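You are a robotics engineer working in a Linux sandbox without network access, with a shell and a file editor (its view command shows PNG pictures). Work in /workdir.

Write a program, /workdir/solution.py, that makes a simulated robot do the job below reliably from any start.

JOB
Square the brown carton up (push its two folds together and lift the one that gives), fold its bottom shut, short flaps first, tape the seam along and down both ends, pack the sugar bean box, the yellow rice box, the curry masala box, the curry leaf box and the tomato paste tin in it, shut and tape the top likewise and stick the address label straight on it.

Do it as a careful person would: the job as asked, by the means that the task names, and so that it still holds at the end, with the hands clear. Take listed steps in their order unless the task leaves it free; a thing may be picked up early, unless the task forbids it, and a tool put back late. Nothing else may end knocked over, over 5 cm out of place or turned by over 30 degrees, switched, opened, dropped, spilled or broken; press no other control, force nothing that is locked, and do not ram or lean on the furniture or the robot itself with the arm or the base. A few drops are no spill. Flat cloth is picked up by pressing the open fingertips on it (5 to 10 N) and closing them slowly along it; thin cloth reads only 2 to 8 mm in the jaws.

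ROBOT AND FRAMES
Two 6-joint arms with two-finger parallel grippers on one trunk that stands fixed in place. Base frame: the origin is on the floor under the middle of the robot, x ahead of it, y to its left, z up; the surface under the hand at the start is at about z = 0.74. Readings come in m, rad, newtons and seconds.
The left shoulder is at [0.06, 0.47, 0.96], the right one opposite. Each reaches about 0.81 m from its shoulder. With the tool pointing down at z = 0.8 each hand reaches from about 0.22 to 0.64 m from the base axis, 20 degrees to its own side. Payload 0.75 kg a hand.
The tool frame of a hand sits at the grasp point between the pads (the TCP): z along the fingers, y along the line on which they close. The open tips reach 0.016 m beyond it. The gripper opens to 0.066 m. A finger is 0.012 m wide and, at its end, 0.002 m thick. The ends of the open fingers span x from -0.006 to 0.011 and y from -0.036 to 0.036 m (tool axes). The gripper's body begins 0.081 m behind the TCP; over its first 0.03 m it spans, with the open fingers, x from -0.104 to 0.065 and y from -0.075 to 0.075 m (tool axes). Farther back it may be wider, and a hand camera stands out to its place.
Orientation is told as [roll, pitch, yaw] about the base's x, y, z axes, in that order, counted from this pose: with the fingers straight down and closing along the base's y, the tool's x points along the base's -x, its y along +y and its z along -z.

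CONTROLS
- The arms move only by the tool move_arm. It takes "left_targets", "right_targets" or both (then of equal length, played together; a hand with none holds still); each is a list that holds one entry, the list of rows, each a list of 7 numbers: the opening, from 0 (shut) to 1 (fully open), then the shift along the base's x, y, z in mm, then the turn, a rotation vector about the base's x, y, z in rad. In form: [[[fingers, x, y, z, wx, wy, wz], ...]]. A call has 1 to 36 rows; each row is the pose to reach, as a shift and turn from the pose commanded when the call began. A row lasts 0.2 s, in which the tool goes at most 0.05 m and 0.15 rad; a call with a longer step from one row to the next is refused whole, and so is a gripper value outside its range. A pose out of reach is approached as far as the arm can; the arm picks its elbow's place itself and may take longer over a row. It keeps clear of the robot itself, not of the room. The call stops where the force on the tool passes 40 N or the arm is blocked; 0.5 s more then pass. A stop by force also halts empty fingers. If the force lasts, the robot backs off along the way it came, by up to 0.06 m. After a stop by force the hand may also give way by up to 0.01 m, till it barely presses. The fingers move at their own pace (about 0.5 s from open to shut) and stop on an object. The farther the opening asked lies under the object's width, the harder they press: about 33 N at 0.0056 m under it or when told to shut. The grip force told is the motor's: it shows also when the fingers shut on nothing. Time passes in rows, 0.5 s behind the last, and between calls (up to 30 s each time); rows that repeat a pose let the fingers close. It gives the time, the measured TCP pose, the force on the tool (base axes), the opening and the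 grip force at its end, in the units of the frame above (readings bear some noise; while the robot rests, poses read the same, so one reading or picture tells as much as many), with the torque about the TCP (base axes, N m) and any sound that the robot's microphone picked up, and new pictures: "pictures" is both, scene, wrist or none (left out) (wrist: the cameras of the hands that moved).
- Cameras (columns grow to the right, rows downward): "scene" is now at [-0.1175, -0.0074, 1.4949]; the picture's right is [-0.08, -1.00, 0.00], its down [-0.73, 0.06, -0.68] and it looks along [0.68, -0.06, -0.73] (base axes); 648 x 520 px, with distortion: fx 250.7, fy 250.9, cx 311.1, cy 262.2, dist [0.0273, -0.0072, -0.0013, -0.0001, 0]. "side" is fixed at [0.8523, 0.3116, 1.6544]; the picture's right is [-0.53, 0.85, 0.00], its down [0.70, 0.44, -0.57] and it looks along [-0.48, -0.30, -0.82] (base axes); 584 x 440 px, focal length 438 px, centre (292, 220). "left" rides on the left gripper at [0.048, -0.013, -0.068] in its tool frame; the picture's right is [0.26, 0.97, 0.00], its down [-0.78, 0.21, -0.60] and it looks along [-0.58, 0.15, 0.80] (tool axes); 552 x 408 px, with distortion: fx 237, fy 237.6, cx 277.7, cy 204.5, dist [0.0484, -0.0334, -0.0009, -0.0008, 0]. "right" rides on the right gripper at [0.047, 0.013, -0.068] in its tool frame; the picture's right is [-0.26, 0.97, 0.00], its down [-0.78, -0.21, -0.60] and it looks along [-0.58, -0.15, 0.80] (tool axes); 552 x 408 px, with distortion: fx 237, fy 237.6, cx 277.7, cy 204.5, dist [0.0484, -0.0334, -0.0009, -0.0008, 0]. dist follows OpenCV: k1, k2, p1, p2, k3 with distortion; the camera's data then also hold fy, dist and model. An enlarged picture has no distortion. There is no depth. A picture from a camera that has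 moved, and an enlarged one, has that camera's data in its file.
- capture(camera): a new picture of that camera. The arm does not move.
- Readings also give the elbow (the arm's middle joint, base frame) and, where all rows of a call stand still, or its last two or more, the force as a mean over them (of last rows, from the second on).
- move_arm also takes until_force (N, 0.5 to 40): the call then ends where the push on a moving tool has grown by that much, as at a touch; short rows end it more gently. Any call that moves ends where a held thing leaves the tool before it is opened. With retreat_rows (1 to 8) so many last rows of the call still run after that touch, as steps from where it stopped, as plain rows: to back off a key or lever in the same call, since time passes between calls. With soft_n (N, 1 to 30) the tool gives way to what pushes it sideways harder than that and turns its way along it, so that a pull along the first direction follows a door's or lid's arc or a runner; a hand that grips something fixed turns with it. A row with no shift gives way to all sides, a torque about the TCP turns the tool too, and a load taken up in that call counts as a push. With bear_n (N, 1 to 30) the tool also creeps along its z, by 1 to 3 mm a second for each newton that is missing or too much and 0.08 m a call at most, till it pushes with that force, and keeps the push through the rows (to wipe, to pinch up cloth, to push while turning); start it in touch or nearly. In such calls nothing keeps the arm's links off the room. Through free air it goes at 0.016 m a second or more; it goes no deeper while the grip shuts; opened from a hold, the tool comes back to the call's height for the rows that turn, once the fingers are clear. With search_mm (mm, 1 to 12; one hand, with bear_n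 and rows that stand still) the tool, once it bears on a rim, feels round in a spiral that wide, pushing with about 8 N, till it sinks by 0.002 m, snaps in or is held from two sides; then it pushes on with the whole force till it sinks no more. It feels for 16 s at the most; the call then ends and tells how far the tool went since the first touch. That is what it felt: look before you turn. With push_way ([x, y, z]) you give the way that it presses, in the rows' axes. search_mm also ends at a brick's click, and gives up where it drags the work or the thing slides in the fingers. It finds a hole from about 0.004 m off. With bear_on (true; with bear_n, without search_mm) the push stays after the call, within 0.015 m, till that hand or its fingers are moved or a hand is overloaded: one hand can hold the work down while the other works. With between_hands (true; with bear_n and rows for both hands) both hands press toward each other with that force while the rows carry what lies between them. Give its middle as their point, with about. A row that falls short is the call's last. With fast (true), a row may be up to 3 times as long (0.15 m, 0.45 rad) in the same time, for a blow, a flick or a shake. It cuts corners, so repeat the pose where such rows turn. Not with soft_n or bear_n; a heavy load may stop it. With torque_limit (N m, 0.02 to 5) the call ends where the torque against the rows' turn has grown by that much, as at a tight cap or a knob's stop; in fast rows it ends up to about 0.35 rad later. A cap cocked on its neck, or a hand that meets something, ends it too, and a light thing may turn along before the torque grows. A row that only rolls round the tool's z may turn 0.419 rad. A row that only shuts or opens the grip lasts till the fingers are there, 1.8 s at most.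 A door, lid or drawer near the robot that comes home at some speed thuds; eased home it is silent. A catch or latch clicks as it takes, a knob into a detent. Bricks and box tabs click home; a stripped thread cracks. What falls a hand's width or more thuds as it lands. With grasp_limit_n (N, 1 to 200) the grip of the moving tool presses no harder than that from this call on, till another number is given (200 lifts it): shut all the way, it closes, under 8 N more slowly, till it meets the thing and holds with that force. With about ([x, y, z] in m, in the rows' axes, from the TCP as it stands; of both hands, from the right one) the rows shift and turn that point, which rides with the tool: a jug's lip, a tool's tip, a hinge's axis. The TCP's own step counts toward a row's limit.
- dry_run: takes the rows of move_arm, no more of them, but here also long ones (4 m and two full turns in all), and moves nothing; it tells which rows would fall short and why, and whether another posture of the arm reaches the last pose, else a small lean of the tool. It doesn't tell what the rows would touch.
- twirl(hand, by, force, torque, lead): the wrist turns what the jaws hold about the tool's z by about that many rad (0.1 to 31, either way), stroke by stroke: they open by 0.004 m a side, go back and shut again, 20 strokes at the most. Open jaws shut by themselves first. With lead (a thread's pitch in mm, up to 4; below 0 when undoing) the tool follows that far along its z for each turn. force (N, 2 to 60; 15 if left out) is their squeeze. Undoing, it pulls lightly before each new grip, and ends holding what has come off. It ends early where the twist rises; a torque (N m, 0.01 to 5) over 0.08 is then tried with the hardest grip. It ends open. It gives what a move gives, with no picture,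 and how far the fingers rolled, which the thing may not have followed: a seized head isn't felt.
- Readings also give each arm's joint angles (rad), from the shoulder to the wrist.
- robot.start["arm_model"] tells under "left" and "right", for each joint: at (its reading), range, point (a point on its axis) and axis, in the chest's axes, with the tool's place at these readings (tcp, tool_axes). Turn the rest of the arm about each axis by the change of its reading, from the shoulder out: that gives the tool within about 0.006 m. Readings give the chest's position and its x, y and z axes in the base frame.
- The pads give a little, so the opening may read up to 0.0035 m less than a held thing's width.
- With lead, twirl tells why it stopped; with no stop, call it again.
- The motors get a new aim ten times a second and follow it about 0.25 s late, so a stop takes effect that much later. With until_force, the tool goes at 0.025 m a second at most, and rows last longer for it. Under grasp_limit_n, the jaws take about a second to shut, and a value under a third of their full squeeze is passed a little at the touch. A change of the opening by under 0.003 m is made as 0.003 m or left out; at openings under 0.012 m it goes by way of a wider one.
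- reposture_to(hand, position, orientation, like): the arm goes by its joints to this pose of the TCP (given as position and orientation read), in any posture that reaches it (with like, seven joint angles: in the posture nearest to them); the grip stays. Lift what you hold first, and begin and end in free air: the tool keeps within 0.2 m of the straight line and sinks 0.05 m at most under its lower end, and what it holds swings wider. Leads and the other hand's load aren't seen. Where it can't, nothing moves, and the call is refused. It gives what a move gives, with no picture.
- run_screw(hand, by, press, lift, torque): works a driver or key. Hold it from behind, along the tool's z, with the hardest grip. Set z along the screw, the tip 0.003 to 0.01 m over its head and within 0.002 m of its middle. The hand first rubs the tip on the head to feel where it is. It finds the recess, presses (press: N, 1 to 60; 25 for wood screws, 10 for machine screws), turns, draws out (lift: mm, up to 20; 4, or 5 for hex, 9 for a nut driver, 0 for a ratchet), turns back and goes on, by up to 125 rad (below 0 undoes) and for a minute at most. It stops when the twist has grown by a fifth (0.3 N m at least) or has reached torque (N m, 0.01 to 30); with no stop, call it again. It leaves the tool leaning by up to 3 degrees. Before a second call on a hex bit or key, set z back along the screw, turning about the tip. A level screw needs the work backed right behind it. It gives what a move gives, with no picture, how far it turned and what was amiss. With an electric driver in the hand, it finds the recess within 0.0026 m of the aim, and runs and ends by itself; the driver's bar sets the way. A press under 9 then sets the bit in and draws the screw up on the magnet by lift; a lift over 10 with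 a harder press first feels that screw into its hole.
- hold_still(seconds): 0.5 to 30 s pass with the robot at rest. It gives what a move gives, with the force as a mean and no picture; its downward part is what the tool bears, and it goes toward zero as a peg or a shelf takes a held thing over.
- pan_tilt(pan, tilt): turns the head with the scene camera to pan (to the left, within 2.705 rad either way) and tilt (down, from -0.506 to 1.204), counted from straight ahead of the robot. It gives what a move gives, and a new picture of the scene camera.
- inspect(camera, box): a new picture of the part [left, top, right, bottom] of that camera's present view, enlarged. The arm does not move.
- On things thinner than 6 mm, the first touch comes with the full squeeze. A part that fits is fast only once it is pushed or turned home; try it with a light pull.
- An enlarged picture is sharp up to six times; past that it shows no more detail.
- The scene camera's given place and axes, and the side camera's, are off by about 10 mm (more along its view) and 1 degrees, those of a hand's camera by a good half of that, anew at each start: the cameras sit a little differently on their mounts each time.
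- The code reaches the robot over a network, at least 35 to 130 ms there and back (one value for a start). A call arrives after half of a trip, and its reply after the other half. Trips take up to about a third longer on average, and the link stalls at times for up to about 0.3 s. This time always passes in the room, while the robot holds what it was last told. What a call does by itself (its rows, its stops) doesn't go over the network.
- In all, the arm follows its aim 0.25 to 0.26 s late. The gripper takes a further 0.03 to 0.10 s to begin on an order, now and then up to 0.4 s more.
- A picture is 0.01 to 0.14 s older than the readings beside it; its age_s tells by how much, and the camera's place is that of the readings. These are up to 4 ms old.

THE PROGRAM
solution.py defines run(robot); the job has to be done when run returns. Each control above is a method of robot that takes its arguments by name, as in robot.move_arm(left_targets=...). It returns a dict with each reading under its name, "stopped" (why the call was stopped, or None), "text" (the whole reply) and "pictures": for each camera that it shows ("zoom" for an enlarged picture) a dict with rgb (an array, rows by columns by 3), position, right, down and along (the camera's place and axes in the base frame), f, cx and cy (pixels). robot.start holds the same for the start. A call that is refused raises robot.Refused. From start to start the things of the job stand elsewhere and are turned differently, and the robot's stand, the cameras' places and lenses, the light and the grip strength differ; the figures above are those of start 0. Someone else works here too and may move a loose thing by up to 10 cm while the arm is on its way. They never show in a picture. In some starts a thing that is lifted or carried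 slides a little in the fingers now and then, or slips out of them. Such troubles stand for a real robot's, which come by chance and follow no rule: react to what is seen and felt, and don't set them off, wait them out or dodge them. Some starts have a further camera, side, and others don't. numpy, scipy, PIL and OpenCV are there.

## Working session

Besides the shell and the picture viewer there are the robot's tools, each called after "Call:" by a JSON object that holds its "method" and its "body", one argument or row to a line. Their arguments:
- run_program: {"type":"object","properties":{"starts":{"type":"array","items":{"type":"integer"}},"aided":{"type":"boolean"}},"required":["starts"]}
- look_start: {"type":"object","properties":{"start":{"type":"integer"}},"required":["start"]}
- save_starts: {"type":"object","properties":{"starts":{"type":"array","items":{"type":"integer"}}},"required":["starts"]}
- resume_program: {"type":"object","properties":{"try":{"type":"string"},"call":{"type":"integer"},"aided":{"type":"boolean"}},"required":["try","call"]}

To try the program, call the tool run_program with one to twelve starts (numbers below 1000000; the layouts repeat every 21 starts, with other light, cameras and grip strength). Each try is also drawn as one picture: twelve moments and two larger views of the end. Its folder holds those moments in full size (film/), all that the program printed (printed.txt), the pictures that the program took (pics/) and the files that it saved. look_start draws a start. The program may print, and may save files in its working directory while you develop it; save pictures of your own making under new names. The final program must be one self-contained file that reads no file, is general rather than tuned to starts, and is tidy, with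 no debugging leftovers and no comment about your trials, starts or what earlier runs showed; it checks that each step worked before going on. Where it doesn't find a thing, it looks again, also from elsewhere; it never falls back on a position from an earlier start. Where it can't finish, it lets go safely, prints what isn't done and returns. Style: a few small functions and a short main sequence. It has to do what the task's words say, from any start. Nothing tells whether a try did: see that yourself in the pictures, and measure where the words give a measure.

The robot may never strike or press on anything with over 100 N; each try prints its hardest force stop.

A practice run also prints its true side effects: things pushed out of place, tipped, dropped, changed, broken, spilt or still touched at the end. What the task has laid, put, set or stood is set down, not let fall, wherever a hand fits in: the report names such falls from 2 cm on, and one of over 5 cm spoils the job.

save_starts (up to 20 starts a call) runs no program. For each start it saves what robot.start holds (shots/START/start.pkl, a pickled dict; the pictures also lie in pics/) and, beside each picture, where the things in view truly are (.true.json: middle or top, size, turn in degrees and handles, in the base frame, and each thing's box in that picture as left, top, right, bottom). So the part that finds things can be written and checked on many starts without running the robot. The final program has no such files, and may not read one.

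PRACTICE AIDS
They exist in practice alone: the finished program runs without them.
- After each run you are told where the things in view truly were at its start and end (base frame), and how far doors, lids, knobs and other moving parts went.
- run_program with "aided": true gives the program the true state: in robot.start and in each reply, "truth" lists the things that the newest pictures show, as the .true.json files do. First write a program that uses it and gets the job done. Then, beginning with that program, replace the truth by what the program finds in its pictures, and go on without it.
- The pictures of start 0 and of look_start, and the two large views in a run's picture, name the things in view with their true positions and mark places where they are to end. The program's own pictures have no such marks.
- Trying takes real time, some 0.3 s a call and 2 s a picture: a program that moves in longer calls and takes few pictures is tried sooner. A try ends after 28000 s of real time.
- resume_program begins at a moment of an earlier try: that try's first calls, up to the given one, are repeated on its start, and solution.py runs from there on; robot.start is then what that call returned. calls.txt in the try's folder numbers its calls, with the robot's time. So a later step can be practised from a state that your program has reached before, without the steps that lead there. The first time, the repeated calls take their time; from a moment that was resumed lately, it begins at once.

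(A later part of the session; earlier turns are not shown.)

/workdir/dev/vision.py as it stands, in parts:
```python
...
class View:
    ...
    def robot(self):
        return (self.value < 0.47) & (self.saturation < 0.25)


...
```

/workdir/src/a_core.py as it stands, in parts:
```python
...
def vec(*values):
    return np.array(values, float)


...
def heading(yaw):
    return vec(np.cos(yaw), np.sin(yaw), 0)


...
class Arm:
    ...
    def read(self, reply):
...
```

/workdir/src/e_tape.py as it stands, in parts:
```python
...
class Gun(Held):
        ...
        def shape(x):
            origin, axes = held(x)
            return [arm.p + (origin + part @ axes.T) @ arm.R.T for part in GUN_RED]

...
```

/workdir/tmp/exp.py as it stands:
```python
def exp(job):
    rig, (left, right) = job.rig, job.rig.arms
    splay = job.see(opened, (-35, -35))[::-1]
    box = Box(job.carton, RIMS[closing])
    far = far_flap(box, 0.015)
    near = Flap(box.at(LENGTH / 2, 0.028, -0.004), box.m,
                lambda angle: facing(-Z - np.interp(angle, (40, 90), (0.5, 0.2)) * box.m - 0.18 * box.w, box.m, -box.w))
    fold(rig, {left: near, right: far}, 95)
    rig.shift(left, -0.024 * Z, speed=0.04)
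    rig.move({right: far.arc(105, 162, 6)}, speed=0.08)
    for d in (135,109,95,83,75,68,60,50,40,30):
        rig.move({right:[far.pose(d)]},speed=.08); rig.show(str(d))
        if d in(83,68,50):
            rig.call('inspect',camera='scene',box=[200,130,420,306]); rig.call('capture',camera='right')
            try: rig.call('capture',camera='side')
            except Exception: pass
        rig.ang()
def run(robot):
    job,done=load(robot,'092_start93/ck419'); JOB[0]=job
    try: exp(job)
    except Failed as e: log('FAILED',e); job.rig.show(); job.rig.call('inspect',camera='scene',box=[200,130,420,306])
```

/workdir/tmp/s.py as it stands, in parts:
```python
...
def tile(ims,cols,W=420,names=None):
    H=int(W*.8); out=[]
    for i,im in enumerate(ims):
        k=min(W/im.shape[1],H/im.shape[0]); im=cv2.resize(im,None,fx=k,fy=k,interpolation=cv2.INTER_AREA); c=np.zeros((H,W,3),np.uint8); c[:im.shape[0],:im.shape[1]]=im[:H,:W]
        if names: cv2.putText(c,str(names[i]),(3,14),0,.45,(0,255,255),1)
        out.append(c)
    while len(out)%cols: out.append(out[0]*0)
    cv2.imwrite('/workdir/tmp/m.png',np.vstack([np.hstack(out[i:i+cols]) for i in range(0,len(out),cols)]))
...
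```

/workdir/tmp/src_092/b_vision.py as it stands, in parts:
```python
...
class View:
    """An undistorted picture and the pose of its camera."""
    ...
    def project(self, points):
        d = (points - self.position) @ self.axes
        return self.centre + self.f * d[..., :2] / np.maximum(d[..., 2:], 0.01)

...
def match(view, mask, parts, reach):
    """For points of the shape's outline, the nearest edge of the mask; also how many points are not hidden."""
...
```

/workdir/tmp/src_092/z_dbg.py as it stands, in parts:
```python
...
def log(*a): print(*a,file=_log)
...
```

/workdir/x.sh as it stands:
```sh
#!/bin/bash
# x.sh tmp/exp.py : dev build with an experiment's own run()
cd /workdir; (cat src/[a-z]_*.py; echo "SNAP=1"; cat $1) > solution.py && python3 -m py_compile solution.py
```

```bash
cd /workdir; sed -n 500,530p runs/095_start105/calls.txt | tr '\n' ';'; echo; sed -n 565,590p runs/095_start105/calls.txt | tr '\n' ';'; echo; cat > tmp/peek.py <<'EOF'
def run(robot):
    s=robot.start
    print('PEEK',[l for l in s['text'].split('\n') if l.startswith(('heard','stop','right_pos','right_con','right_ori','left_pos','left_con','right_grip','t:'))], s.get('stopped'))
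    r=robot.capture(camera='scene')
    for t in r.get('truth') or []:
        if 'gun' in t['name'] or 'carton' in t['name'] or 'tape' in t['name']: print({k:t[k] for k in t if k in('name','centre','yaw','tilt','now')})
    v=View(r['pictures']['scene']); c=v.project(vec(0.47,-0.07,0.85))
    robot.inspect(camera='scene',box=[int(c[0]-55),int(c[1]-45),int(c[0]+55),int(c[1]+45)])
    robot.capture(camera='right')
    try:
        r=robot.capture(camera='side'); v=View(r['pictures']['side']); c=v.project(vec(0.5,-0.08,0.85))
        robot.inspect(camera='side',box=[int(c[0]-50),int(c[1]-40),int(c[0]+50),int(c[1]+40)])
    except Exception as e: print('no side',e)
EOF
./x.sh tmp/peek.py; grep -n "class View" -A32 src/b_vision.py | head -60
```

```text
500 871.2 s reposture_to;501 872.6 s move_arm;502 872.7 s inspect;503 873.6 s move_arm;504 874.5 s move_arm;505 875.5 s move_arm;506 877.3 s move_arm;507 878.9 s move_arm;508 882.3 s move_arm;509 886.4 s move_arm;510 886.5 s inspect;511 889.1 s move_arm;512 890.1 s move_arm;513 890.2 s inspect;514 891.6 s move_arm;515 893.4 s move_arm;516 894.4 s move_arm;517 896.0 s move_arm;518 897.2 s move_arm;519 898.6 s move_arm;520 899.6 s move_arm;521 900.6 s move_arm;522 901.6 s move_arm;523 903.4 s move_arm;524 905.6 s move_arm;525 906.4 s move_arm;526 908.2 s move_arm;527 910.8 s reposture_to;528 912.8 s move_arm;529 916.8 s move_arm;530 920.4 s move_arm;
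565 980.7 s move_arm;566 981.8 s move_arm;567 983.6 s move_arm;568 985.2 s move_arm;569 988.6 s move_arm;570 992.6 s move_arm;571 992.6 s inspect;572 995.3 s move_arm;573 996.3 s move_arm;574 997.2 s move_arm;575 997.3 s inspect;576 998.8 s move_arm;577 1000.5 s move_arm;578 1001.5 s move_arm;579 1003.1 s move_arm;580 1004.4 s move_arm;581 1005.7 s move_arm;582 1006.8 s move_arm;583 1007.8 s move_arm;584 1008.8 s move_arm;585 1010.6 s move_arm;586 1012.8 s move_arm;587 1013.7 s move_arm;588 1015.5 s move_arm;589 1018.1 s reposture_to;590 1020.1 s move_arm;
5:class View:
6-    """An undistorted picture and the pose of its camera."""
7-
8-    def __init__(self, picture):
9-        self.f, self.centre = picture['f'], vec(picture['cx'], picture['cy'])
10-        self.position = vec(*picture['position'])
11-        self.axes = np.column_stack([picture['right'], picture['down'], picture['along']])
12-        self.rgb = np.float32(picture['rgb'])
13-        self.size = vec(*self.rgb.shape[1::-1])
14-        if 'dist' in picture:
15-            cx, cy = self.centre - 0.5
16-            lens, ideal = (vec([self.f, 0, cx], [0, fy, cy], [0, 0, 1]) for fy in (picture.get('fy', self.f), self.f))
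17-            self.rgb = cv2.undistort(self.rgb, lens, vec(*picture['dist']), None, ideal)
18-
19-    def balance(self, white):
20-        """Hue, saturation and brightness, with the given colour as grey of brightness 1, and where the robot shows."""
21-        smooth = cv2.GaussianBlur(self.rgb, (0, 0), 0.8) / np.float32(white)
22-        self.hue, self.saturation, self.value = cv2.split(cv2.cvtColor(smooth, cv2.COLOR_RGB2HSV))
23-        on_stand = self.on_level(np.indices(self.value.shape[::-1]).T, STAND[-1, 2])[..., 0] < STAND[-1, 0] + 0.02
24-        self.robot = (self.saturation < 0.25) & (self.value < np.where(on_stand, 0.75, 0.47))
25-        return self
26-
27-    def placed(self, position, axes):
28-        view = copy.copy(self)
29-        view.position, view.axes = position, axes
30-        return view
31-
32-    def project(self, points):
33-        d = (points - self.position) @ self.axes
34-        return self.centre + self.f * d[..., :2] / np.maximum(d[..., 2:], 0.01)
35-
36-    def on_level(self, pixels, z):
37-        xy = (np.asarray(pixels, float) - self.centre) / self.f
```

Call:
{"method": "resume_program", "body": {
  "try": "095_start105",
  "call": 522,
  "aided": true
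}}

```text
start 105: the program ran to its end; ended at 902 s after 5 calls; force stops 1, the hardest at 42 N; side effects: pk carton back top is still touched; pk carton front top is still touched; pk gun is still touched; picture: runs/097_start105/film.png
truly, at the start (base frame, m): brown carton middle [0.35, -0.03, 0.742], turned -81.0 degrees; sugar bean box middle [0.329, 0.158, 0.761], turned 20.0 degrees; brown carton inside top [0.306, -0.037, 0.828], turned -81.0 degrees; yellow rice box middle [0.282, 0.334, 0.761], turned -127.0 degrees; curry masala box middle [0.521, 0.071, 0.755], turned 15.0 degrees; curry leaf box middle [0.45, 0.199, 0.754], turned -3.0 degrees; tomato paste tin middle [0.252, -0.398, 0.759], turned -117.0 degrees; address label middle [0.581, 0.265, 0.815], turned -123.0 degrees; label feeder middle [0.603, 0.251, 0.777], turned -123.0 degrees; brown carton left top flap middle [0.433, 0.02, 0.749], turned to 0.0 degrees (shut 90.0, open 0.0); brown carton left wall middle [0.344, 0.005, 0.749], turned to 2.0 degrees (shut 90.0, open 0.0); brown carton left bottom flap middle [0.255, -0.01, 0.749], turned to 0.0 degrees (shut 90.0, open 0.0); brown carton front bottom flap middle [0.257, -0.045, 0.742], turned to 0.0 degrees (shut 90.0, open 0.0); brown carton front top flap middle [0.442, -0.014, 0.742], turned to 0.0 degrees (shut 90.0, open 0.0); brown carton back bottom flap middle [0.285, -0.213, 0.752], turned to 0.0 degrees (shut 90.0, open 0.0); brown carton back wall middle [0.378, -0.197, 0.752], turned to 178.0 degrees (shut 90.0, open 0.0)
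truly, at the end (base frame, m): brown carton middle [0.353, -0.118, 0.792], turned 157.0 degrees; sugar bean box middle [0.313, -0.007, 0.768], turned 66.0 degrees; brown carton inside top [0.386, -0.038, 0.748], turned 157.0 degrees; yellow rice box middle [0.38, -0.039, 0.764], turned -113.0 degrees; curry masala box middle [0.311, -0.011, 0.804], turned -110.0 degrees; curry leaf box middle [0.386, -0.011, 0.799], turned 67.0 degrees; tomato paste tin middle [0.358, -0.079, 0.804], turned -49.0 degrees; address label middle [0.581, 0.265, 0.815], turned -123.0 degrees; brown carton right top flap middle [0.311, -0.005, 0.839], turned to 90.0 degrees (shut 90.0, open 0.0); red tape gun middle [0.514, -0.078, 1.006], turned -28.0 degrees; brown carton right wall middle [0.271, 0.01, 0.792], turned to 87.8 degrees (shut 90.0, open 0.0); brown carton back top flap middle [0.397, 0.005, 0.843], turned to 90.3 degrees (shut 90.0, open 0.0); brown carton front top flap middle [0.369, -0.078, 0.844], turned to 89.0 degrees (shut 90.0, open 0.0); brown carton back wall middle [0.414, 0.044, 0.792], turned to 92.2 degrees (shut 90.0, open 0.0); brown carton left top flap middle [0.455, -0.069, 0.837], turned to 92.8 degrees (shut 90.0, open 0.0); brown carton left bottom flap middle [0.455, -0.069, 0.745], turned to 89.7 degrees (shut 90.0, open 0.0)
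truly, parts that move: brown carton left top flap turns from 90 (shut) to 0 (open) degrees: 0 at the start, 0 to 153.5 on the way, 92.8 at the end; brown carton left wall turns from 90 (shut) to 0 (open) degrees: 2 at the start, 2 to 135 on the way, 87.8 at the end; brown carton left bottom flap turns from 90 (shut) to 0 (open) degrees: 0 at the start, -2.7 to 145.8 on the way, 89.7 at the end; brown carton front bottom flap turns from 90 (shut) to 0 (open) degrees: 0 at the start, -1.4 to 90.3 on the way, 90 at the end; brown carton front top flap turns from 90 (shut) to 0 (open) degrees: 0 at the start, -64.2 to 90.3 on the way, 89 at the end; brown carton back bottom flap turns from 90 (shut) to 0 (open) degrees: 0 at the start, -1.5 to 90.4 on the way, 90 at the end; brown carton back wall turns from 90 (shut) to 0 (open) degrees: 178 at the start, 45 to 178 on the way, 92.2 at the end; brown carton back top flap turns from 90 (shut) to 0 (open) degrees: 0 at the start, -63 to 90.3 on the way, 90.3 at the end
PEEK ['t: 901.6', 'left_position: [0.3068, -0.0056, 0.8589]', 'left_contact_force: [-3.4, 2.4, 17.9]', 'right_position: [0.4991, -0.0656, 1.0481]', 'right_orientation: [-0.075, -0.649, 1.213]', 'right_contact_force: [-1.8, -2.5, -8.5]', 'right_gripper_width: 0.0218', 'right_grip_force: 32.4', 'stops so far: 1, the hardest at 42 N'] None
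{'name': 'brown carton', 'centre': [0.353, -0.118, 0.792], 'yaw': 157.0, 'tilt': 90}
{'name': 'brown carton inside', 'yaw': 157.0}
{'name': 'brown carton right top flap', 'centre': [0.311, -0.005, 0.839], 'now': 90.0}
{'name': 'red tape gun', 'centre': [0.514, -0.078, 1.006], 'yaw': -28.0, 'tilt': 89}
{'name': 'brown carton right wall', 'centre': [0.271, 0.01, 0.792], 'now': 87.8}
{'name': 'brown carton back top flap', 'centre': [0.397, 0.005, 0.843], 'now': 90.3}
{'name': 'brown carton front top flap', 'centre': [0.369, -0.078, 0.844], 'now': 89.0}
{'name': 'brown carton back wall', 'centre': [0.414, 0.044, 0.792], 'now': 92.2}
{'name': 'brown carton back bottom flap', 'centre': [0.397, 0.005, 0.742], 'now': 90.0}
{'name': 'brown carton front bottom flap', 'centre': [0.369, -0.078, 0.742], 'now': 90.0}
```

Call:
{"method": "resume_program", "body": {
  "try": "095_start102",
  "call": 496,
  "aided": true
}}

```text
start 102: the program ran to its end; ended at 840 s after 5 calls; force stops 0; side effects: pk carton back top is still touched; pk gun is still touched; picture: runs/098_start102/film.png
truly, at the start (base frame, m): brown carton middle [0.44, 0.067, 0.742], turned -79.0 degrees; sugar bean box middle [0.268, 0.264, 0.761], turned -16.0 degrees; brown carton inside top [0.396, 0.059, 0.828], turned -79.0 degrees; yellow rice box middle [0.428, 0.407, 0.761], turned -84.0 degrees; curry masala box middle [0.433, 0.28, 0.755], turned -14.0 degrees; curry leaf box middle [0.323, 0.384, 0.754], turned 66.0 degrees; tomato paste tin middle [0.246, -0.311, 0.759], turned -86.0 degrees; address label middle [0.666, 0.172, 0.815], turned -82.0 degrees; brown carton back bottom flap middle [0.381, -0.118, 0.752], turned to 0.0 degrees (shut 90.0, open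 0.0); brown carton back wall middle [0.473, -0.099, 0.752], turned to 178.0 degrees (shut 90.0, open 0.0); brown carton front bottom flap middle [0.348, 0.049, 0.742], turned to 0.0 degrees (shut 90.0, open 0.0); brown carton left bottom flap middle [0.345, 0.084, 0.749], turned to 0.0 degrees (shut 90.0, open 0.0); brown carton left wall middle [0.433, 0.102, 0.749], turned to 2.0 degrees (shut 90.0, open 0.0); brown carton back top flap middle [0.565, -0.081, 0.752], turned to 0.0 degrees (shut 90.0, open 0.0); brown carton front top flap middle [0.532, 0.086, 0.742], turned to 0.0 degrees (shut 90.0, open 0.0); brown carton left top flap middle [0.521, 0.119, 0.749], turned to 0.0 degrees (shut 90.0, open 0.0)
truly, at the end (base frame, m): brown carton middle [0.357, -0.112, 0.792], turned 158.0 degrees; sugar bean box middle [0.32, -0.004, 0.768], turned -110.0 degrees; yellow rice box middle [0.388, -0.038, 0.764], turned -112.0 degrees; curry masala box middle [0.319, -0.004, 0.804], turned -110.0 degrees; curry leaf box middle [0.39, -0.004, 0.799], turned -112.0 degrees; address label middle [0.666, 0.172, 0.815], turned -82.0 degrees; brown carton right top flap middle [0.314, 0.001, 0.839], turned to 90.1 degrees (shut 90.0, open 0.0); brown carton right wall middle [0.274, 0.015, 0.792], turned to 87.8 degrees (shut 90.0, open 0.0); red tape gun middle [0.495, -0.063, 1.005], turned -41.0 degrees; brown carton back top flap middle [0.4, 0.011, 0.843], turned to 90.3 degrees (shut 90.0, open 0.0); brown carton front top flap middle [0.373, -0.072, 0.843], turned to 90.0 degrees (shut 90.0, open 0.0); brown carton back wall middle [0.416, 0.051, 0.792], turned to 92.2 degrees (shut 90.0, open 0.0); brown carton front bottom flap middle [0.373, -0.072, 0.742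], turned to 90.0 degrees (shut 90.0, open 0.0); brown carton left top flap middle [0.459, -0.061, 0.839], turned to 90.8 degrees (shut 90.0, open 0.0); brown carton left bottom flap middle [0.459, -0.061, 0.745], turned to 89.7 degrees (shut 90.0, open 0.0); brown carton left wall middle [0.5, -0.076, 0.792], turned to 87.8 degrees (shut 90.0, open 0.0)
truly, parts that move: brown carton back bottom flap turns from 90 (shut) to 0 (open) degrees: 0 at the start, -1.5 to 90.3 on the way, 90 at the end; brown carton back wall turns from 90 (shut) to 0 (open) degrees: 178 at the start, 45 to 178 on the way, 92.2 at the end; brown carton front bottom flap turns from 90 (shut) to 0 (open) degrees: 0 at the start, -1.3 to 90.2 on the way, 90 at the end; brown carton left bottom flap turns from 90 (shut) to 0 (open) degrees: 0 at the start, -3.5 to 147.1 on the way, 89.7 at the end; brown carton left wall turns from 90 (shut) to 0 (open) degrees: 2 at the start, 2 to 135 on the way, 87.8 at the end; brown carton back top flap turns from 90 (shut) to 0 (open) degrees: 0 at the start, -61.2 to 90.3 on the way, 90.3 at the end; brown carton front top flap turns from 90 (shut) to 0 (open) degrees: 0 at the start, -61.6 to 90.3 on the way, 90 at the end; brown carton left top flap turns from 90 (shut) to 0 (open) degrees: 0 at the start, 0 to 150.6 on the way, 90.8 at the end
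PEEK ['t: 839.8', 'left_position: [0.3091, 0.0086, 0.857]', 'left_contact_force: [-3.0, 2.7, 18.6]', 'right_position: [0.4721, -0.0444, 1.0592]', 'right_orientation: [-0.262, -0.661, 1.354]', 'right_contact_force: [4.4, 2.6, 14.0]', 'right_gripper_width: 0.0218', 'right_grip_force: 20.9', 'heard: snap, rip'] None
{'name': 'brown carton', 'centre': [0.357, -0.112, 0.792], 'yaw': 158.0, 'tilt': 90}
{'name': 'brown carton inside', 'yaw': 158.0}
{'name': 'brown carton right top flap', 'centre': [0.314, 0.001, 0.839], 'now': 90.1}
{'name': 'brown carton right wall', 'centre': [0.274, 0.015, 0.792], 'now': 87.8}
{'name': 'red tape gun', 'centre': [0.495, -0.063, 1.005], 'yaw': -40.0, 'tilt': 86}
{'name': 'brown carton back top flap', 'centre': [0.4, 0.011, 0.843], 'now': 90.3}
{'name': 'brown carton front top flap', 'centre': [0.373, -0.072, 0.843], 'now': 90.0}
{'name': 'brown carton back wall', 'centre': [0.416, 0.051, 0.792], 'now': 92.2}
{'name': 'brown carton back bottom flap', 'centre': [0.4, 0.011, 0.742], 'now': 90.0}
{'name': 'brown carton front bottom flap', 'centre': [0.373, -0.072, 0.742], 'now': 90.0}
```

```bash
cd /workdir; ls runs/097_start105/pics runs/098_start102/pics | tr '\n' ' '; python3 - <<'EOF'
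import cv2,glob,numpy as np
exec(open('/workdir/tmp/s.py').read())
fs=[f for r in('097_start105','098_start102') for f in sorted(glob.glob(f'/workdir/runs/{r}/pics/*.png'))[-4:] if 'zoom' in f or 'right' in f or 'side' in f]
print(fs)
tile([cv2.imread(f) for f in fs],4,480,[f[14:] for f in fs])
EOF
```

```text
runs/097_start105/pics: 577_scene.json 577_scene.png 578_zoom.json 578_zoom.png 579_right.json 579_right.png 580_side.json 580_side.png 581_zoom.json 581_zoom.png  runs/098_start102/pics: 550_scene.json 550_scene.png 551_zoom.json 551_zoom.png 552_right.json 552_right.png 553_side.json 553_side.png 554_zoom.json 554_zoom.png ['/workdir/runs/097_start105/pics/578_zoom.png', '/workdir/runs/097_start105/pics/579_right.png', '/workdir/runs/097_start105/pics/580_side.png', '/workdir/runs/097_start105/pics/581_zoom.png', '/workdir/runs/098_start102/pics/551_zoom.png', '/workdir/runs/098_start102/pics/552_right.png', '/workdir/runs/098_start102/pics/553_side.png', '/workdir/runs/098_start102/pics/554_zoom.png']
```

View /workdir/tmp/m.png

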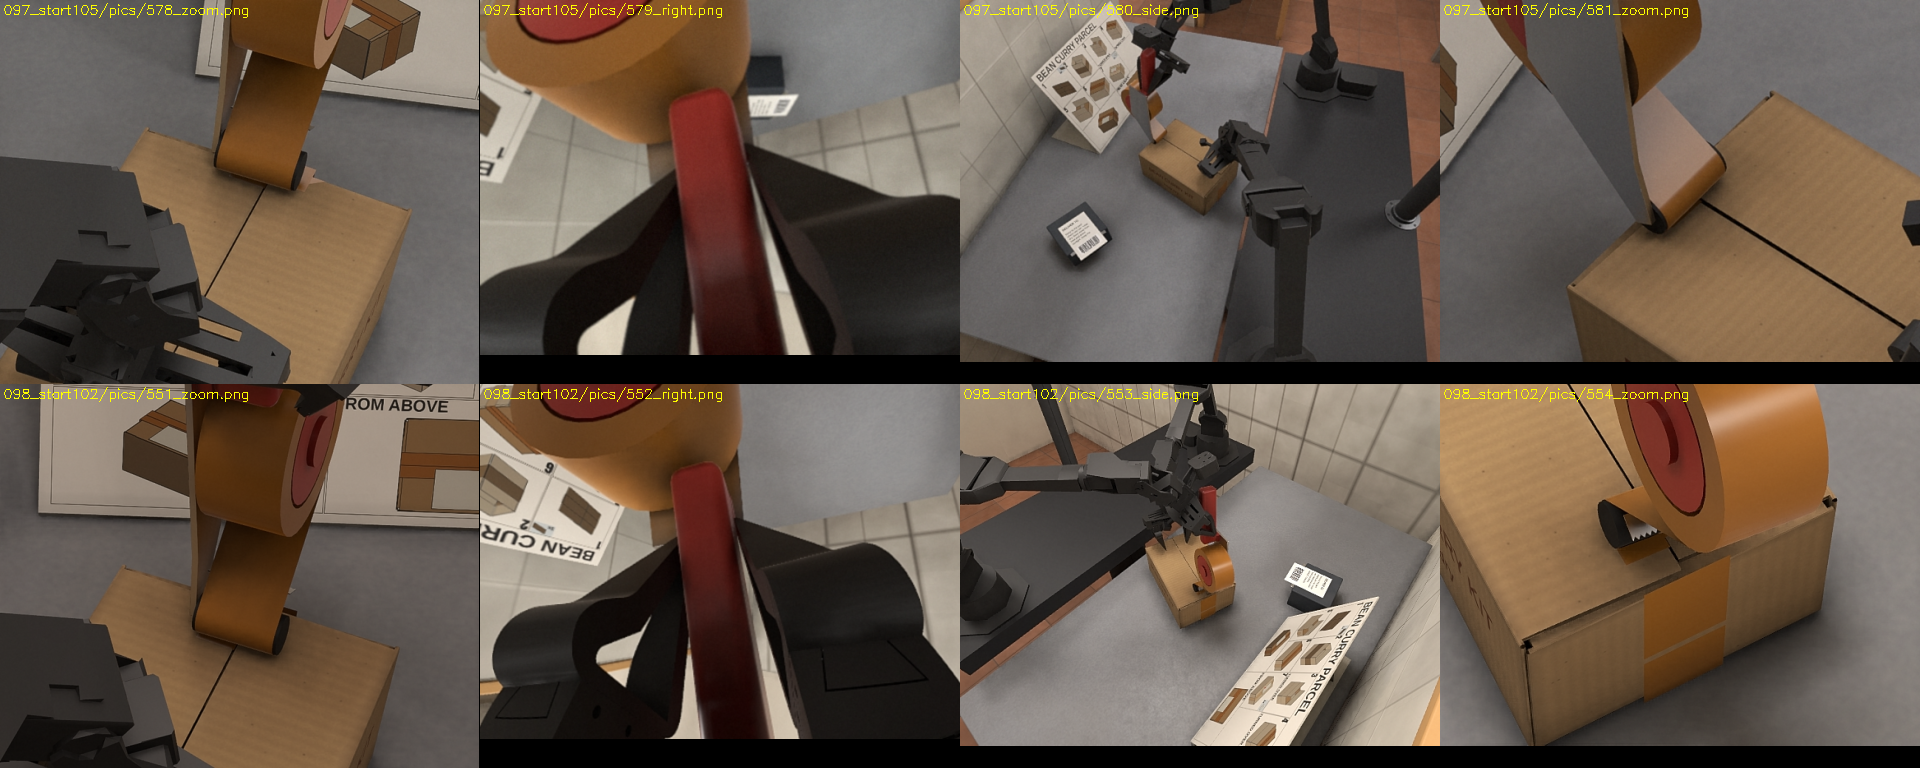

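```bash
cd /workdir; python3 - <<'EOF'
import cv2,numpy as np
a=cv2.imread('runs/098_start102/pics/554_zoom.png'); b=cv2.imread('runs/097_start105/pics/578_zoom.png'); c=cv2.imread('runs/098_start102/pics/551_zoom.png')
print(a.shape,b.shape)
def cr(im,x0,y0,x1,y1):
    h,w=im.shape[:2]; return cv2.resize(np.clip(im[int(y0*h):int(y1*h),int(x0*w):int(x1*w)]*1.4,0,255).astype(np.uint8),(520,480),interpolation=cv2.INTER_CUBIC)
cv2.imwrite('tmp/m.png',np.hstack([cr(a,.25,.2,.7,.7),cr(c,.35,.45,.7,.85),cr(b,.4,.25,.75,.65)]))
EOF
grep -h -B12 -A6 "ripped\|snap" runs/096_start102/log.txt | head -60
```

```text
(440, 584, 3) (520, 648, 3)
  244 (0.274, -0.008, 45.0) [ 0.  0. -1.] [-4. -6. -6.]  [-0.1  0.5 -0.1]
  245 (0.266, -0.016, 58.0) [-2. -2. -4.] [-1. -1. -3.]  [ 0.1  0.  -0.4]
  246 (0.248, -0.016, 58.0) [ 3.  1. -5.] [ 7.  7. -4.]  [-0.2  0.4 -0.2]
  247 (0.226, -0.018, 58.0) [12.  2. -8.] [11.  7. -3.] r [-0.9  1.6  0.2]
  248 (0.226, -0.018, 58.0) [ 9.  3. -8.] [11.  7. -4.]  [-1.1  2.   0.5]
  249 (0.226, -0.035, 58.0) [ 9.  3. -7.] [ 7. -1. -1.] r [-1.1  1.9  0.6]
  250 (0.226, -0.058, 57.0) [ 8.  4. -6.] [ 6. -1. -2.]  [-1.3  1.7  0.5]
  251 (0.228, -0.058, 50.0) [ 7.  5. -1.] [10.  5. -2.]  [-0.8  0.8  1.2]
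  252 (0.231, -0.058, 44.0) [ 9.  6. -0.] [ 8.  1. -4.]  [-1.1  0.9  1.2]
  253 (0.234, -0.058, 38.0) [10.  8.  4.] [ 7.  2. -4.]  [-1.4  1.4  0.7]
  254 (0.238, -0.058, 32.0) [9. 9. 6.] [ 7.  2. -2.]  [-2.1  1.4  0.5]
  255 (0.29, -0.045, 35.0) [ 1. -0. -2.] [-4. -7. -6.]  [ 0.   0.  -0.2]
[256]  text: ['heard: snap']
  256 (0.31, 0.03, 50.0) [-1.  2. -0.] [-5. -8. -6.]  [-0.3 -0.  -0.1]
[265]  STOP stopped in row 3 (right hand): the force on the tool passed its limit at 40 N (the readings are from after the stop); the commande
[265] gun [[0.49, -0.288, 0.773], 21.0, 6]
[265] down r p[ 0.446 -0.323  0.764] dp[0 0 0] dR[0. 0. 0.] f[-1  1  6] w0.022 q[ 0.3  0.6  2.4 -0.2 -0.7 -3. ]
see upturned [ 0.3917 -0.0624] [160.6  90.4  90.2] 1.47 
[269]  fbf=90 ftf=1 kbf=90 lbf=90 lw=88 rbf=91 rw=88 ([0.358, -0.142, 0.876], -20.0, 90)
--
[475] slack right 0.023
  477 (0.08, -0.011, 10.0, -0.006, 3.3) [-7.  1. 20.] [-3.  4.  6.] r [-2.2 -1.5  0.3]
[477] slack left 0.027
  482 (0.08, -0.011, 10.0, -0.006, 3.3) [-5.  0. 20.] [-1.  3.  3.]  [-2.2 -1.2  0.1]
  483 (0.16, -0.011, 15.0, -0.006, 3.3) [-6.  2. 20.] [-2.  6.  7.] rr [-2.3 -1.2  0.6]
  484 (0.24, -0.011, 25.0, -0.006, 2.5) [-7. -2. 14.] [-3. -7.  1.] rr [-0.7 -1.3  0.9]
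  487 (0.256, -0.002, 25.0) [ 2. -0.  3.] [ 2.  6. -4.]  [-0.2  0.   0. ]
  488 (0.27, -0.004, 30.0) [ 1. -1. -0.] [-3. -7. -5.]  [-0.   0.  -0.2]
  489 (0.274, -0.008, 45.0) [-1. -2.  2.] [-5. -7. -4.]  [ 0.1  0.1 -0.4]
  490 (0.266, -0.016, 58.0) [ 2. -1.  0.] [-4. -6. -4.]  [-0.2  0.5 -0.4]
  491 (0.248, -0.016, 58.0) [ 5. -1. -7.] [ 7.  7. -6.]  [-0.   0.5  0.2]
  492 (0.226, -0.018, 58.0) [16.  0. -9.] [12.  7. -5.] r [-0.5  1.5  0.6]
[493]  text: ['heard: snap, rip']
  493 (0.226, -0.035, 58.0) [14.  2. -4.] [ 6. -1. -1.] r [-1.2  1.6  0.6]
  494 (0.226, -0.058, 57.0) [14.  1. -4.] [ 6. -1. -1.] r [-0.9  1.5  0.5]
  495 (0.228, -0.058, 50.0) [14.  3. -3.] [10.  8. -4.] r [-0.7  0.8  0.8]
  496 (0.231, -0.058, 44.0) [16.  4. -1.] [10.  7. -4.]  [-0.9  1.   0.7]
  497 (0.234, -0.058, 38.0) [17.  4.  1.] [ 9.  6. -3.]  [-1.1  1.2  0.9]
  498 (0.238, -0.058, 32.0) [18.  6.  3.] [ 9.  6. -2.]  [-1.3  1.2  0.6]
  499 (0.29, -0.045, 35.0) [-1. -1.  1.] [-4. -7. -5.]  [-0.1 -0.  -0.3]
[500]  text: ['heard: snap']
  500 (0.31, 0.03, 50.0) [ 2. -2.  1.] [-6. -8. -4.]  [-0.1  0.2 -0.6]
[500] slack left 0.03
[509] gun [[0.494, -0.286, 0.773], 21.0, 6]
[509] down r p[ 0.445 -0.323  0.764] dp[0 2 1] dR[-0.  -0.5  0.3] f[ 6  2 -2] w0.0219 q[ 0.3  0.6  2.4 -0.2 -0.7 -3. ]
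see closing [ 0.3829 -0.0291] [159.   88.   84.1] 1.75 
[513]  ftf=90 ltf=90 ([0.36, -0.112, 0.792], 159.0, 90)
```

View /workdir/tmp/m.png

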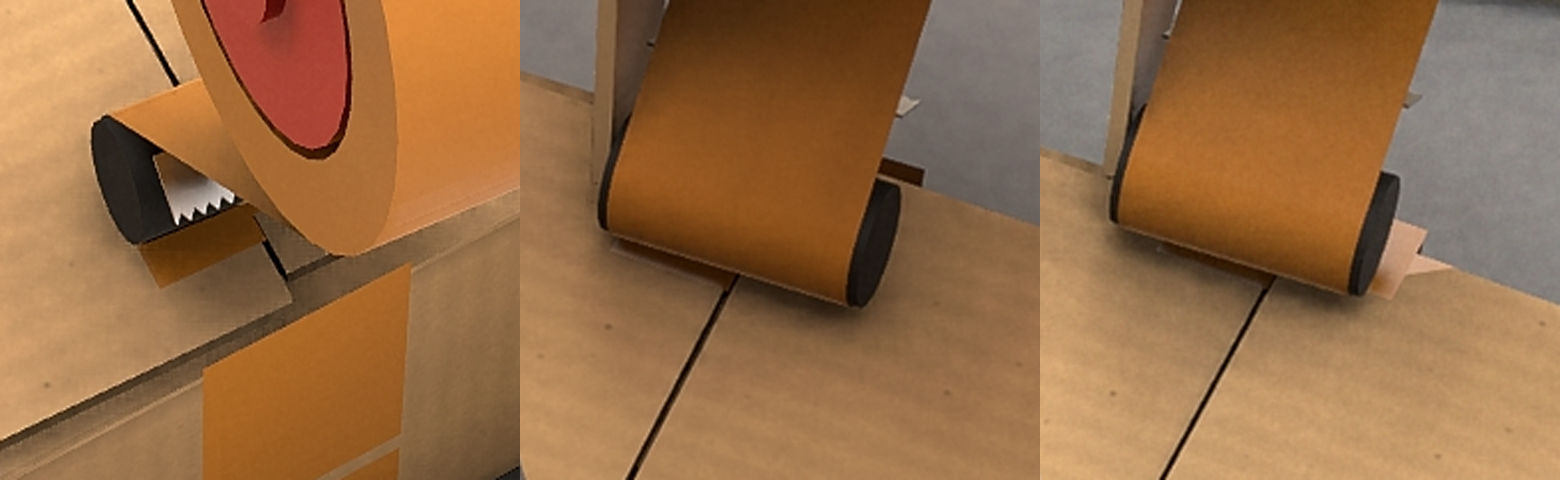

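```bash
cd /workdir; cat > tmp/climb.py <<'EOF'
import glob,re,sys
for f in sorted(sum([glob.glob(f'/workdir/runs/{p}_start*/log.txt') for p in sys.argv[1:]],[])):
    L=open(f).read().split('\n'); i=0
    for i,l in enumerate(L):
        if '(-0.016, -0.04, 3' in l:
            out=[]
            for k in L[i+1:i+16]:
                m=re.match(r'\s+\d+ \((.*?)\) \[(.*?)\] \[(.*?)\] (r*)',k)
                if m:
                    p=[float(x) for x in m[1].split(',')]; d=[int(float(x)) for x in m[2].split()]
                    out.append(f"{p[0]*1000+d[0]:.0f},{d[1]},{p[1]*1000+d[2]:.0f}{m[4]}")
                    if p[0]>=.08: break
                elif 'snap' in k: out.append('SNAP')
                elif 'TROUBLE' in k: out.append(k[:50]); break
            print(f[14:26].replace('_start',':').strip('/l'),' | '.join(out))
EOF
python3 tmp/climb.py 092 096 091 090 | cut -c1-170
```

```text
090:48 -4,-2,-35r | -2,-2,-36 | -1,-2,-13r | 12,2,10 | 18,1,12 | 25,-2,8r | 73,-3,9rr
091:67 0,1,-36 | 4,1,-36 | 5,0,-14 | 19,1,9 | 26,2,10 | 32,0,8 | 76,0,8
091:69 -2,-2,-42r | 1,-3,-42 | 2,-2,-14r | 8,-2,5 | 19,0,9r | 26,-1,8 | 71,-1,8r
091:69 -5,0,-38r | -4,3,-7r | 3,2,9r | 14,2,9 | 14,3,7 | 73,2,7r
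091:70 -4,-3,-43 | -3,-3,-43 | 0,-2,-14 | 6,-1,5 | 10,-2,9 | 20,0,12 | 26,0,7 | 75,0,7
091:71 0,-1,-44r | 4,-1,-44 | 6,-2,-14r | 7,-5,-4 | 19,1,10r | 27,1,13 | 33,2,10r | 76,2,10r
091:71 -4,1,-40r | -2,0,-40 | -1,0,-15r | 3,0,1 | 15,2,10 | 18,6,9r | 70,2,8rr
091:73 -1,-2,-44r | 3,-2,-44 | 5,-1,-15r | 10,-5,-1 | 19,0,8 | 30,0,7r | 72,-1,7r
091:73 -2,0,-41r | 0,0,-41 | 1,-1,-14r | 6,-3,1r | 19,2,8r | 21,5,8 | 73,3,8r
091:74 -3,-2,-40r | -1,-2,-41 | 0,-1,-9r | 6,-1,4 | 19,1,11r | 25,-1,9 | 75,-1,9rr
091:74 -6,-3,-40r | -5,-2,-12r | 1,-2,4 | 13,1,8 | 13,4,7r | 71,1,7r
091:77 -3,-4,-41r | -1,-4,-41 | 0,-4,-14r | 8,-4,5 | 16,-2,9 | 23,-5,7r | 76,-4,7r
091:77 -9,0,-39r | -7,0,-12r | -2,1,3 | 12,2,10 | 11,5,7r | 73,2,7rr
091:78 -3,-2,-47r | -2,-3,-47 | 0,-2,-12r | 5,-1,2 | 6,-3,4 | 19,-1,11r | 23,0,9 | 69,1,9r
091:78 -3,0,-42r | -2,0,-42 | -1,-2,-15r | 3,-3,1 | 18,3,9 | 18,6,7r | 73,5,7rr
091:79 -2,-3,-46r | 1,-3,-45 | 1,-1,-13r | 6,-3,1 | 12,-2,7r | 21,1,13 | 26,0,8 | 73,0,8r
091:79 -6,1,-40r | -4,3,-12r | 2,1,4 | 16,2,9 | 17,2,8r | 75,4,8r
091:80 1,-3,-43 | 4,-4,-43 | 5,-3,-10 | 12,-2,5 | 25,1,9 | 30,-2,8 | 76,-2,8
091:80 -2,-3,-49r | 0,-3,-49 | 0,-2,-13r | 5,-1,0 | 5,-4,1 | 16,0,10 | 22,0,7r | 70,0,7r
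091:80 -3,-2,-46r | -1,-2,-45 | 0,-1,-17r | 4,-3,-1 | 17,2,7 | 17,5,7r | 71,2,7rr
091:83 -4,-2,-43r | -3,-2,-8r | 3,-1,2 | 13,1,8 | 14,-2,8r | 73,0,8r
091:83 -9,-1,-39r | -7,0,-11r | 0,-1,5 | 11,1,8 | 11,4,7r | 73,1,7rr
091:87 -3,-2,-42r | -2,-2,-43 | -1,-1,-13r | 5,-1,2 | 19,2,9r | 24,1,7 | 74,1,7rr
091:87 -7,0,-40r | -7,0,-12r | 0,1,5 | 13,3,8 | 12,6,6r | 74,2,7rr
092:100 -3,-1,-38r | -1,-1,-38 | 1,-2,-16r | 12,0,8 | 20,1,10 | 28,-1,8r | 75,-2,8rr
092:100 -7,2,-34r | -3,3,-2r | 9,1,9r | 15,2,12 | 15,6,7 | 75,1,7rr
092:101 -3,-1,-36r | -1,-1,-36 | 1,-1,-14r | 15,2,10 | 21,2,10 | 29,0,8r | 76,0,8rr
092:101 -5,-1,-39r | -3,0,-13r | 2,0,3 | 15,2,9 | 16,5,8r | 73,1,8r
092:88 -6,-3,-35r | -4,-3,-13r | 7,0,9 | 14,0,10 | 21,-2,9r | 73,-1,9rr
092:88 -7,0,-35r | -5,0,-4r | 7,3,9r | 14,2,9 | 13,6,8 | 73,1,8r
092:89 -1,-4,-40r | 3,-3,-40 | 3,-5,-10r | 15,-1,9r | 24,-1,9 | 30,-3,7r | 76,-4,7r
092:89 -5,1,-40r | -3,-1,-14r | 2,-4,1 | 16,2,8 | 17,8,6r | 72,3,6r
092:90 -6,-4,-40r | -5,-2,-9r | -1,-4,0 | 2,-5,8 | 8,-1,18 | 18,-1,12r | 72,-1,12rr
092:90 -5,-1,-41r | -4,0,-12r | 1,0,3 | 1,-3,4 | 9,2,16 | 15,2,20 | 17,9,11r | 74,4,11r
092:91 -3,-2,-39r | 1,-2,-40 | 4,-3,-14r | 10,-4,2 | 24,2,10 | 29,0,8r | 74,-2,8r
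092:91 -4,0,-38r | -3,0,-38 | 1,-1,-11r | 7,-2,4 | 20,2,8 | 22,6,7r | 72,2,7r
092:92 -6,0,-38r | -5,-1,-13r | 5,2,7 | 11,4,10 | 20,1,8r | 75,1,3r
092:92 -4,-1,-39r | -3,-1,-39 | -2,-3,-15r | 7,-1,7 | 17,1,9 | 23,0,8r | 75,0,8rr
092:92 -8,1,-37r | -6,0,-10r | -2,-1,4 | -2,-2,9 | 10,1,18 | 12,6,8r | 73,2,7rr
092:93 -6,-5,-49r | -5,-3,-11r | -2,-2,-2r | 3,-2,3 | 14,0,11 | 19,-1,7 | 72,-1,7rr
092:94 -2,0,-46r | 1,-1,-45 | 3,1,-12r | 9,0,0r | 17,1,7 | 21,3,13 | 26,2,7 | 70,2,7r
092:94 -6,0,-38r | -4,0,-11r | 2,0,4 | 13,2,8 | 13,6,7r | 73,1,7rr
092:95 0,-1,-41r | 4,-2,-41 | 5,-2,-13r | 12,-1,4r | 26,2,10 | 30,0,9r | 73,0,9r
092:95 -3,0,-38r | -1,0,-38 | 2,-1,-10r | 8,0,6 | 22,2,9 | 22,6,8r | 74,0,9r
092:96 -3,-3,-48r | -2,-3,-48 | -1,-2,-13r | 4,-2,0 | 10,-1,6r | 18,0,13 | 22,0,7 | 71,0,7rr
092:96 -4,-1,-42r | -3,-1,-15r | 2,-3,0 | 17,1,8 | 16,3,7r | 70,1,7rr
092:97 -4,-1,-40r | -2,-2,-40 | -1,-2,-13r | 7,0,6 | 14,1,9 | 24,-1,8r | 74,-1,8r
092:97 -8,0,-37r | -6,0,-10r | 2,1,7 | 12,1,9 | 12,5,8r | 73,0,8rr
096:102 0,-1,-45r | 6,-1,-45 | 7,-2,-15r | 7,-8,-5r | 19,-1,9r | 27,0,12 | 31,0,9r | 71,0,9r
096:102 2,-2,-46r | 7,-2,-46 | 7,-3,-18r | 9,-4,-1 | 16,-2,7r | 28,-1,12 | 32,6,9r | 73,1,9r
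096:103 -4,-2,-46r | -3,-1,-15r | 2,-2,1 | 13,0,8 | 15,-2,7r | 74,-1,7r
096:103 -4,0,-41r | -3,0,-8r | 5,0,5 | 17,2,9 | 23,0,8r | 75,-1,8rr
096:103 -7,1,-36r | -6,1,-8r | 5,2,9r | 13,1,9 | 13,5,8 | 74,1,8r
096:105 -3,1,-35r | -1,0,-35 | 0,0,-14r | 13,3,9 | 18,3,11 | 26,1,8r | 74,0,8rr
096:105 -5,2,-37r | -4,0,-9r | 4,1,8 | 16,2,9 | 15,6,8r | 72,4,8rr
```

```bash
cd /workdir; cat > tmp/peek2.py <<'EOF'
def run(robot):
    m=heading(np.radians(158)); w=np.cross(Z,m)
    def look(r,tag):
        heard=re.findall('heard.*',r['text']); f=vec(*r['right_contact_force'])
        r=robot.capture(camera='side'); v=View(r['pictures']['side']); c=v.project(vec(0.495,-0.075,0.85))
        robot.inspect(camera='side',box=[int(c[0]-28),int(c[1]-21),int(c[0]+28),int(c[1]+21)])
        g=[t for t in r['truth'] if 'gun' in t['name']]
        print(tag,heard,(vec(f@m,f@w,f[2])).round(),[(t['centre'],t['yaw'],t['tilt']) for t in g])
    look(robot.start,'start')
    for k in range(7):
        d=(0.011*m-0.028*Z-0.006*w)/5; rv=(np.radians(3.3)*m-np.radians(2)*w)/5
        r=robot.move_arm(right_targets=[[[0,*(1000*(d+np.cross(rv,0.2*Z))).tolist(),*rv.tolist()]]*2])
        look(r,k)
EOF
./x.sh tmp/peek2.py
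```

```text
(no output)
```

Call:
{"method": "resume_program", "body": {
  "try": "095_start102",
  "call": 495,
  "aided": true
}}

```text
start 102: the program ran to its end; ended at 846 s after 23 calls; force stops 0; side effects: pk carton back top is still touched; pk carton front top is still touched; pk gun is still touched; picture: runs/099_start102/film.png
truly, at the start (base frame, m): brown carton middle [0.44, 0.067, 0.742], turned -79.0 degrees; sugar bean box middle [0.268, 0.264, 0.761], turned -16.0 degrees; brown carton inside top [0.396, 0.059, 0.828], turned -79.0 degrees; yellow rice box middle [0.428, 0.407, 0.761], turned -84.0 degrees; curry masala box middle [0.433, 0.28, 0.755], turned -14.0 degrees; curry leaf box middle [0.323, 0.384, 0.754], turned 66.0 degrees; tomato paste tin middle [0.246, -0.311, 0.759], turned -86.0 degrees; address label middle [0.666, 0.172, 0.815], turned -82.0 degrees; brown carton back bottom flap middle [0.381, -0.118, 0.752], turned to 0.0 degrees (shut 90.0, open 0.0); brown carton back wall middle [0.473, -0.099, 0.752], turned to 178.0 degrees (shut 90.0, open 0.0); brown carton front bottom flap middle [0.348, 0.049, 0.742], turned to 0.0 degrees (shut 90.0, open 0.0); brown carton left bottom flap middle [0.345, 0.084, 0.749], turned to 0.0 degrees (shut 90.0, open 0.0); brown carton left wall middle [0.433, 0.102, 0.749], turned to 2.0 degrees (shut 90.0, open 0.0); brown carton back top flap middle [0.565, -0.081, 0.752], turned to 0.0 degrees (shut 90.0, open 0.0); brown carton front top flap middle [0.532, 0.086, 0.742], turned to 0.0 degrees (shut 90.0, open 0.0); brown carton left top flap middle [0.521, 0.119, 0.749], turned to 0.0 degrees (shut 90.0, open 0.0)
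truly, at the end (base frame, m): brown carton middle [0.357, -0.112, 0.792], turned 158.0 degrees; sugar bean box middle [0.32, -0.005, 0.768], turned -110.0 degrees; yellow rice box middle [0.388, -0.038, 0.764], turned -112.0 degrees; curry masala box middle [0.319, -0.004, 0.804], turned -110.0 degrees; curry leaf box middle [0.39, -0.004, 0.799], turned -112.0 degrees; address label middle [0.666, 0.172, 0.815], turned -82.0 degrees; brown carton right top flap middle [0.314, 0.001, 0.839], turned to 90.1 degrees (shut 90.0, open 0.0); brown carton right wall middle [0.274, 0.015, 0.792], turned to 87.8 degrees (shut 90.0, open 0.0); red tape gun middle [0.506, -0.055, 1.003], turned -55.0 degrees; brown carton back top flap middle [0.4, 0.011, 0.843], turned to 90.3 degrees (shut 90.0, open 0.0); brown carton front top flap middle [0.373, -0.072, 0.843], turned to 89.6 degrees (shut 90.0, open 0.0); brown carton back wall middle [0.416, 0.051, 0.792], turned to 92.2 degrees (shut 90.0, open 0.0); brown carton front bottom flap middle [0.373, -0.072, 0.742], turned to 90.0 degrees (shut 90.0, open 0.0); brown carton left top flap middle [0.459, -0.061, 0.839], turned to 90.8 degrees (shut 90.0, open 0.0); brown carton left bottom flap middle [0.459, -0.061, 0.745], turned to 89.7 degrees (shut 90.0, open 0.0); brown carton left wall middle [0.5, -0.076, 0.792], turned to 87.8 degrees (shut 90.0, open 0.0)
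truly, parts that move: brown carton back bottom flap turns from 90 (shut) to 0 (open) degrees: 0 at the start, -1.5 to 90.3 on the way, 90 at the end; brown carton back wall turns from 90 (shut) to 0 (open) degrees: 178 at the start, 45 to 178 on the way, 92.2 at the end; brown carton front bottom flap turns from 90 (shut) to 0 (open) degrees: 0 at the start, -1.3 to 90.2 on the way, 90 at the end; brown carton left bottom flap turns from 90 (shut) to 0 (open) degrees: 0 at the start, -3.5 to 147.1 on the way, 89.7 at the end; brown carton left wall turns from 90 (shut) to 0 (open) degrees: 2 at the start, 2 to 135 on the way, 87.8 at the end; brown carton back top flap turns from 90 (shut) to 0 (open) degrees: 0 at the start, -61.2 to 90.3 on the way, 90.3 at the end; brown carton front top flap turns from 90 (shut) to 0 (open) degrees: 0 at the start, -61.6 to 90.3 on the way, 89.6 at the end; brown carton left top flap turns from 90 (shut) to 0 (open) degrees: 0 at the start, 0 to 150.6 on the way, 90.8 at the end
start [] [-1. -1. -3.] [([0.505, -0.073, 1.01], -28.0, 89)]
0 [] [ 5.  7. -8.] [([0.503, -0.072, 1.011], -28.0, 89)]
1 [] [ 5.  9. -7.] [([0.502, -0.069, 1.007], -34.0, 89)]
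2 [] [ 3.  7. -5.] [([0.503, -0.066, 1.003], -40.0, 88)]
3 ['heard: snap, rip'] [ 4.  9. -3.] [([0.504, -0.063, 1.003], -39.0, 88)]
4 [] [ 3.  8. -1.] [([0.504, -0.059, 1.003], -42.0, 88)]
5 [] [3. 9. 2.] [([0.505, -0.057, 1.003], -48.0, 87)]
6 [] [2. 8. 6.] [([0.506, -0.055, 1.003], -55.0, 86)]
```

```bash
cd /workdir; python3 mont.py 099_start102 'pics/*zoom.png' 4 460 >/dev/null; ls runs/099_start102/pics | grep zoom.png
```

```text
550_zoom.png
553_zoom.png
557_zoom.png
560_zoom.png
563_zoom.png
566_zoom.png
569_zoom.png
572_zoom.png
```

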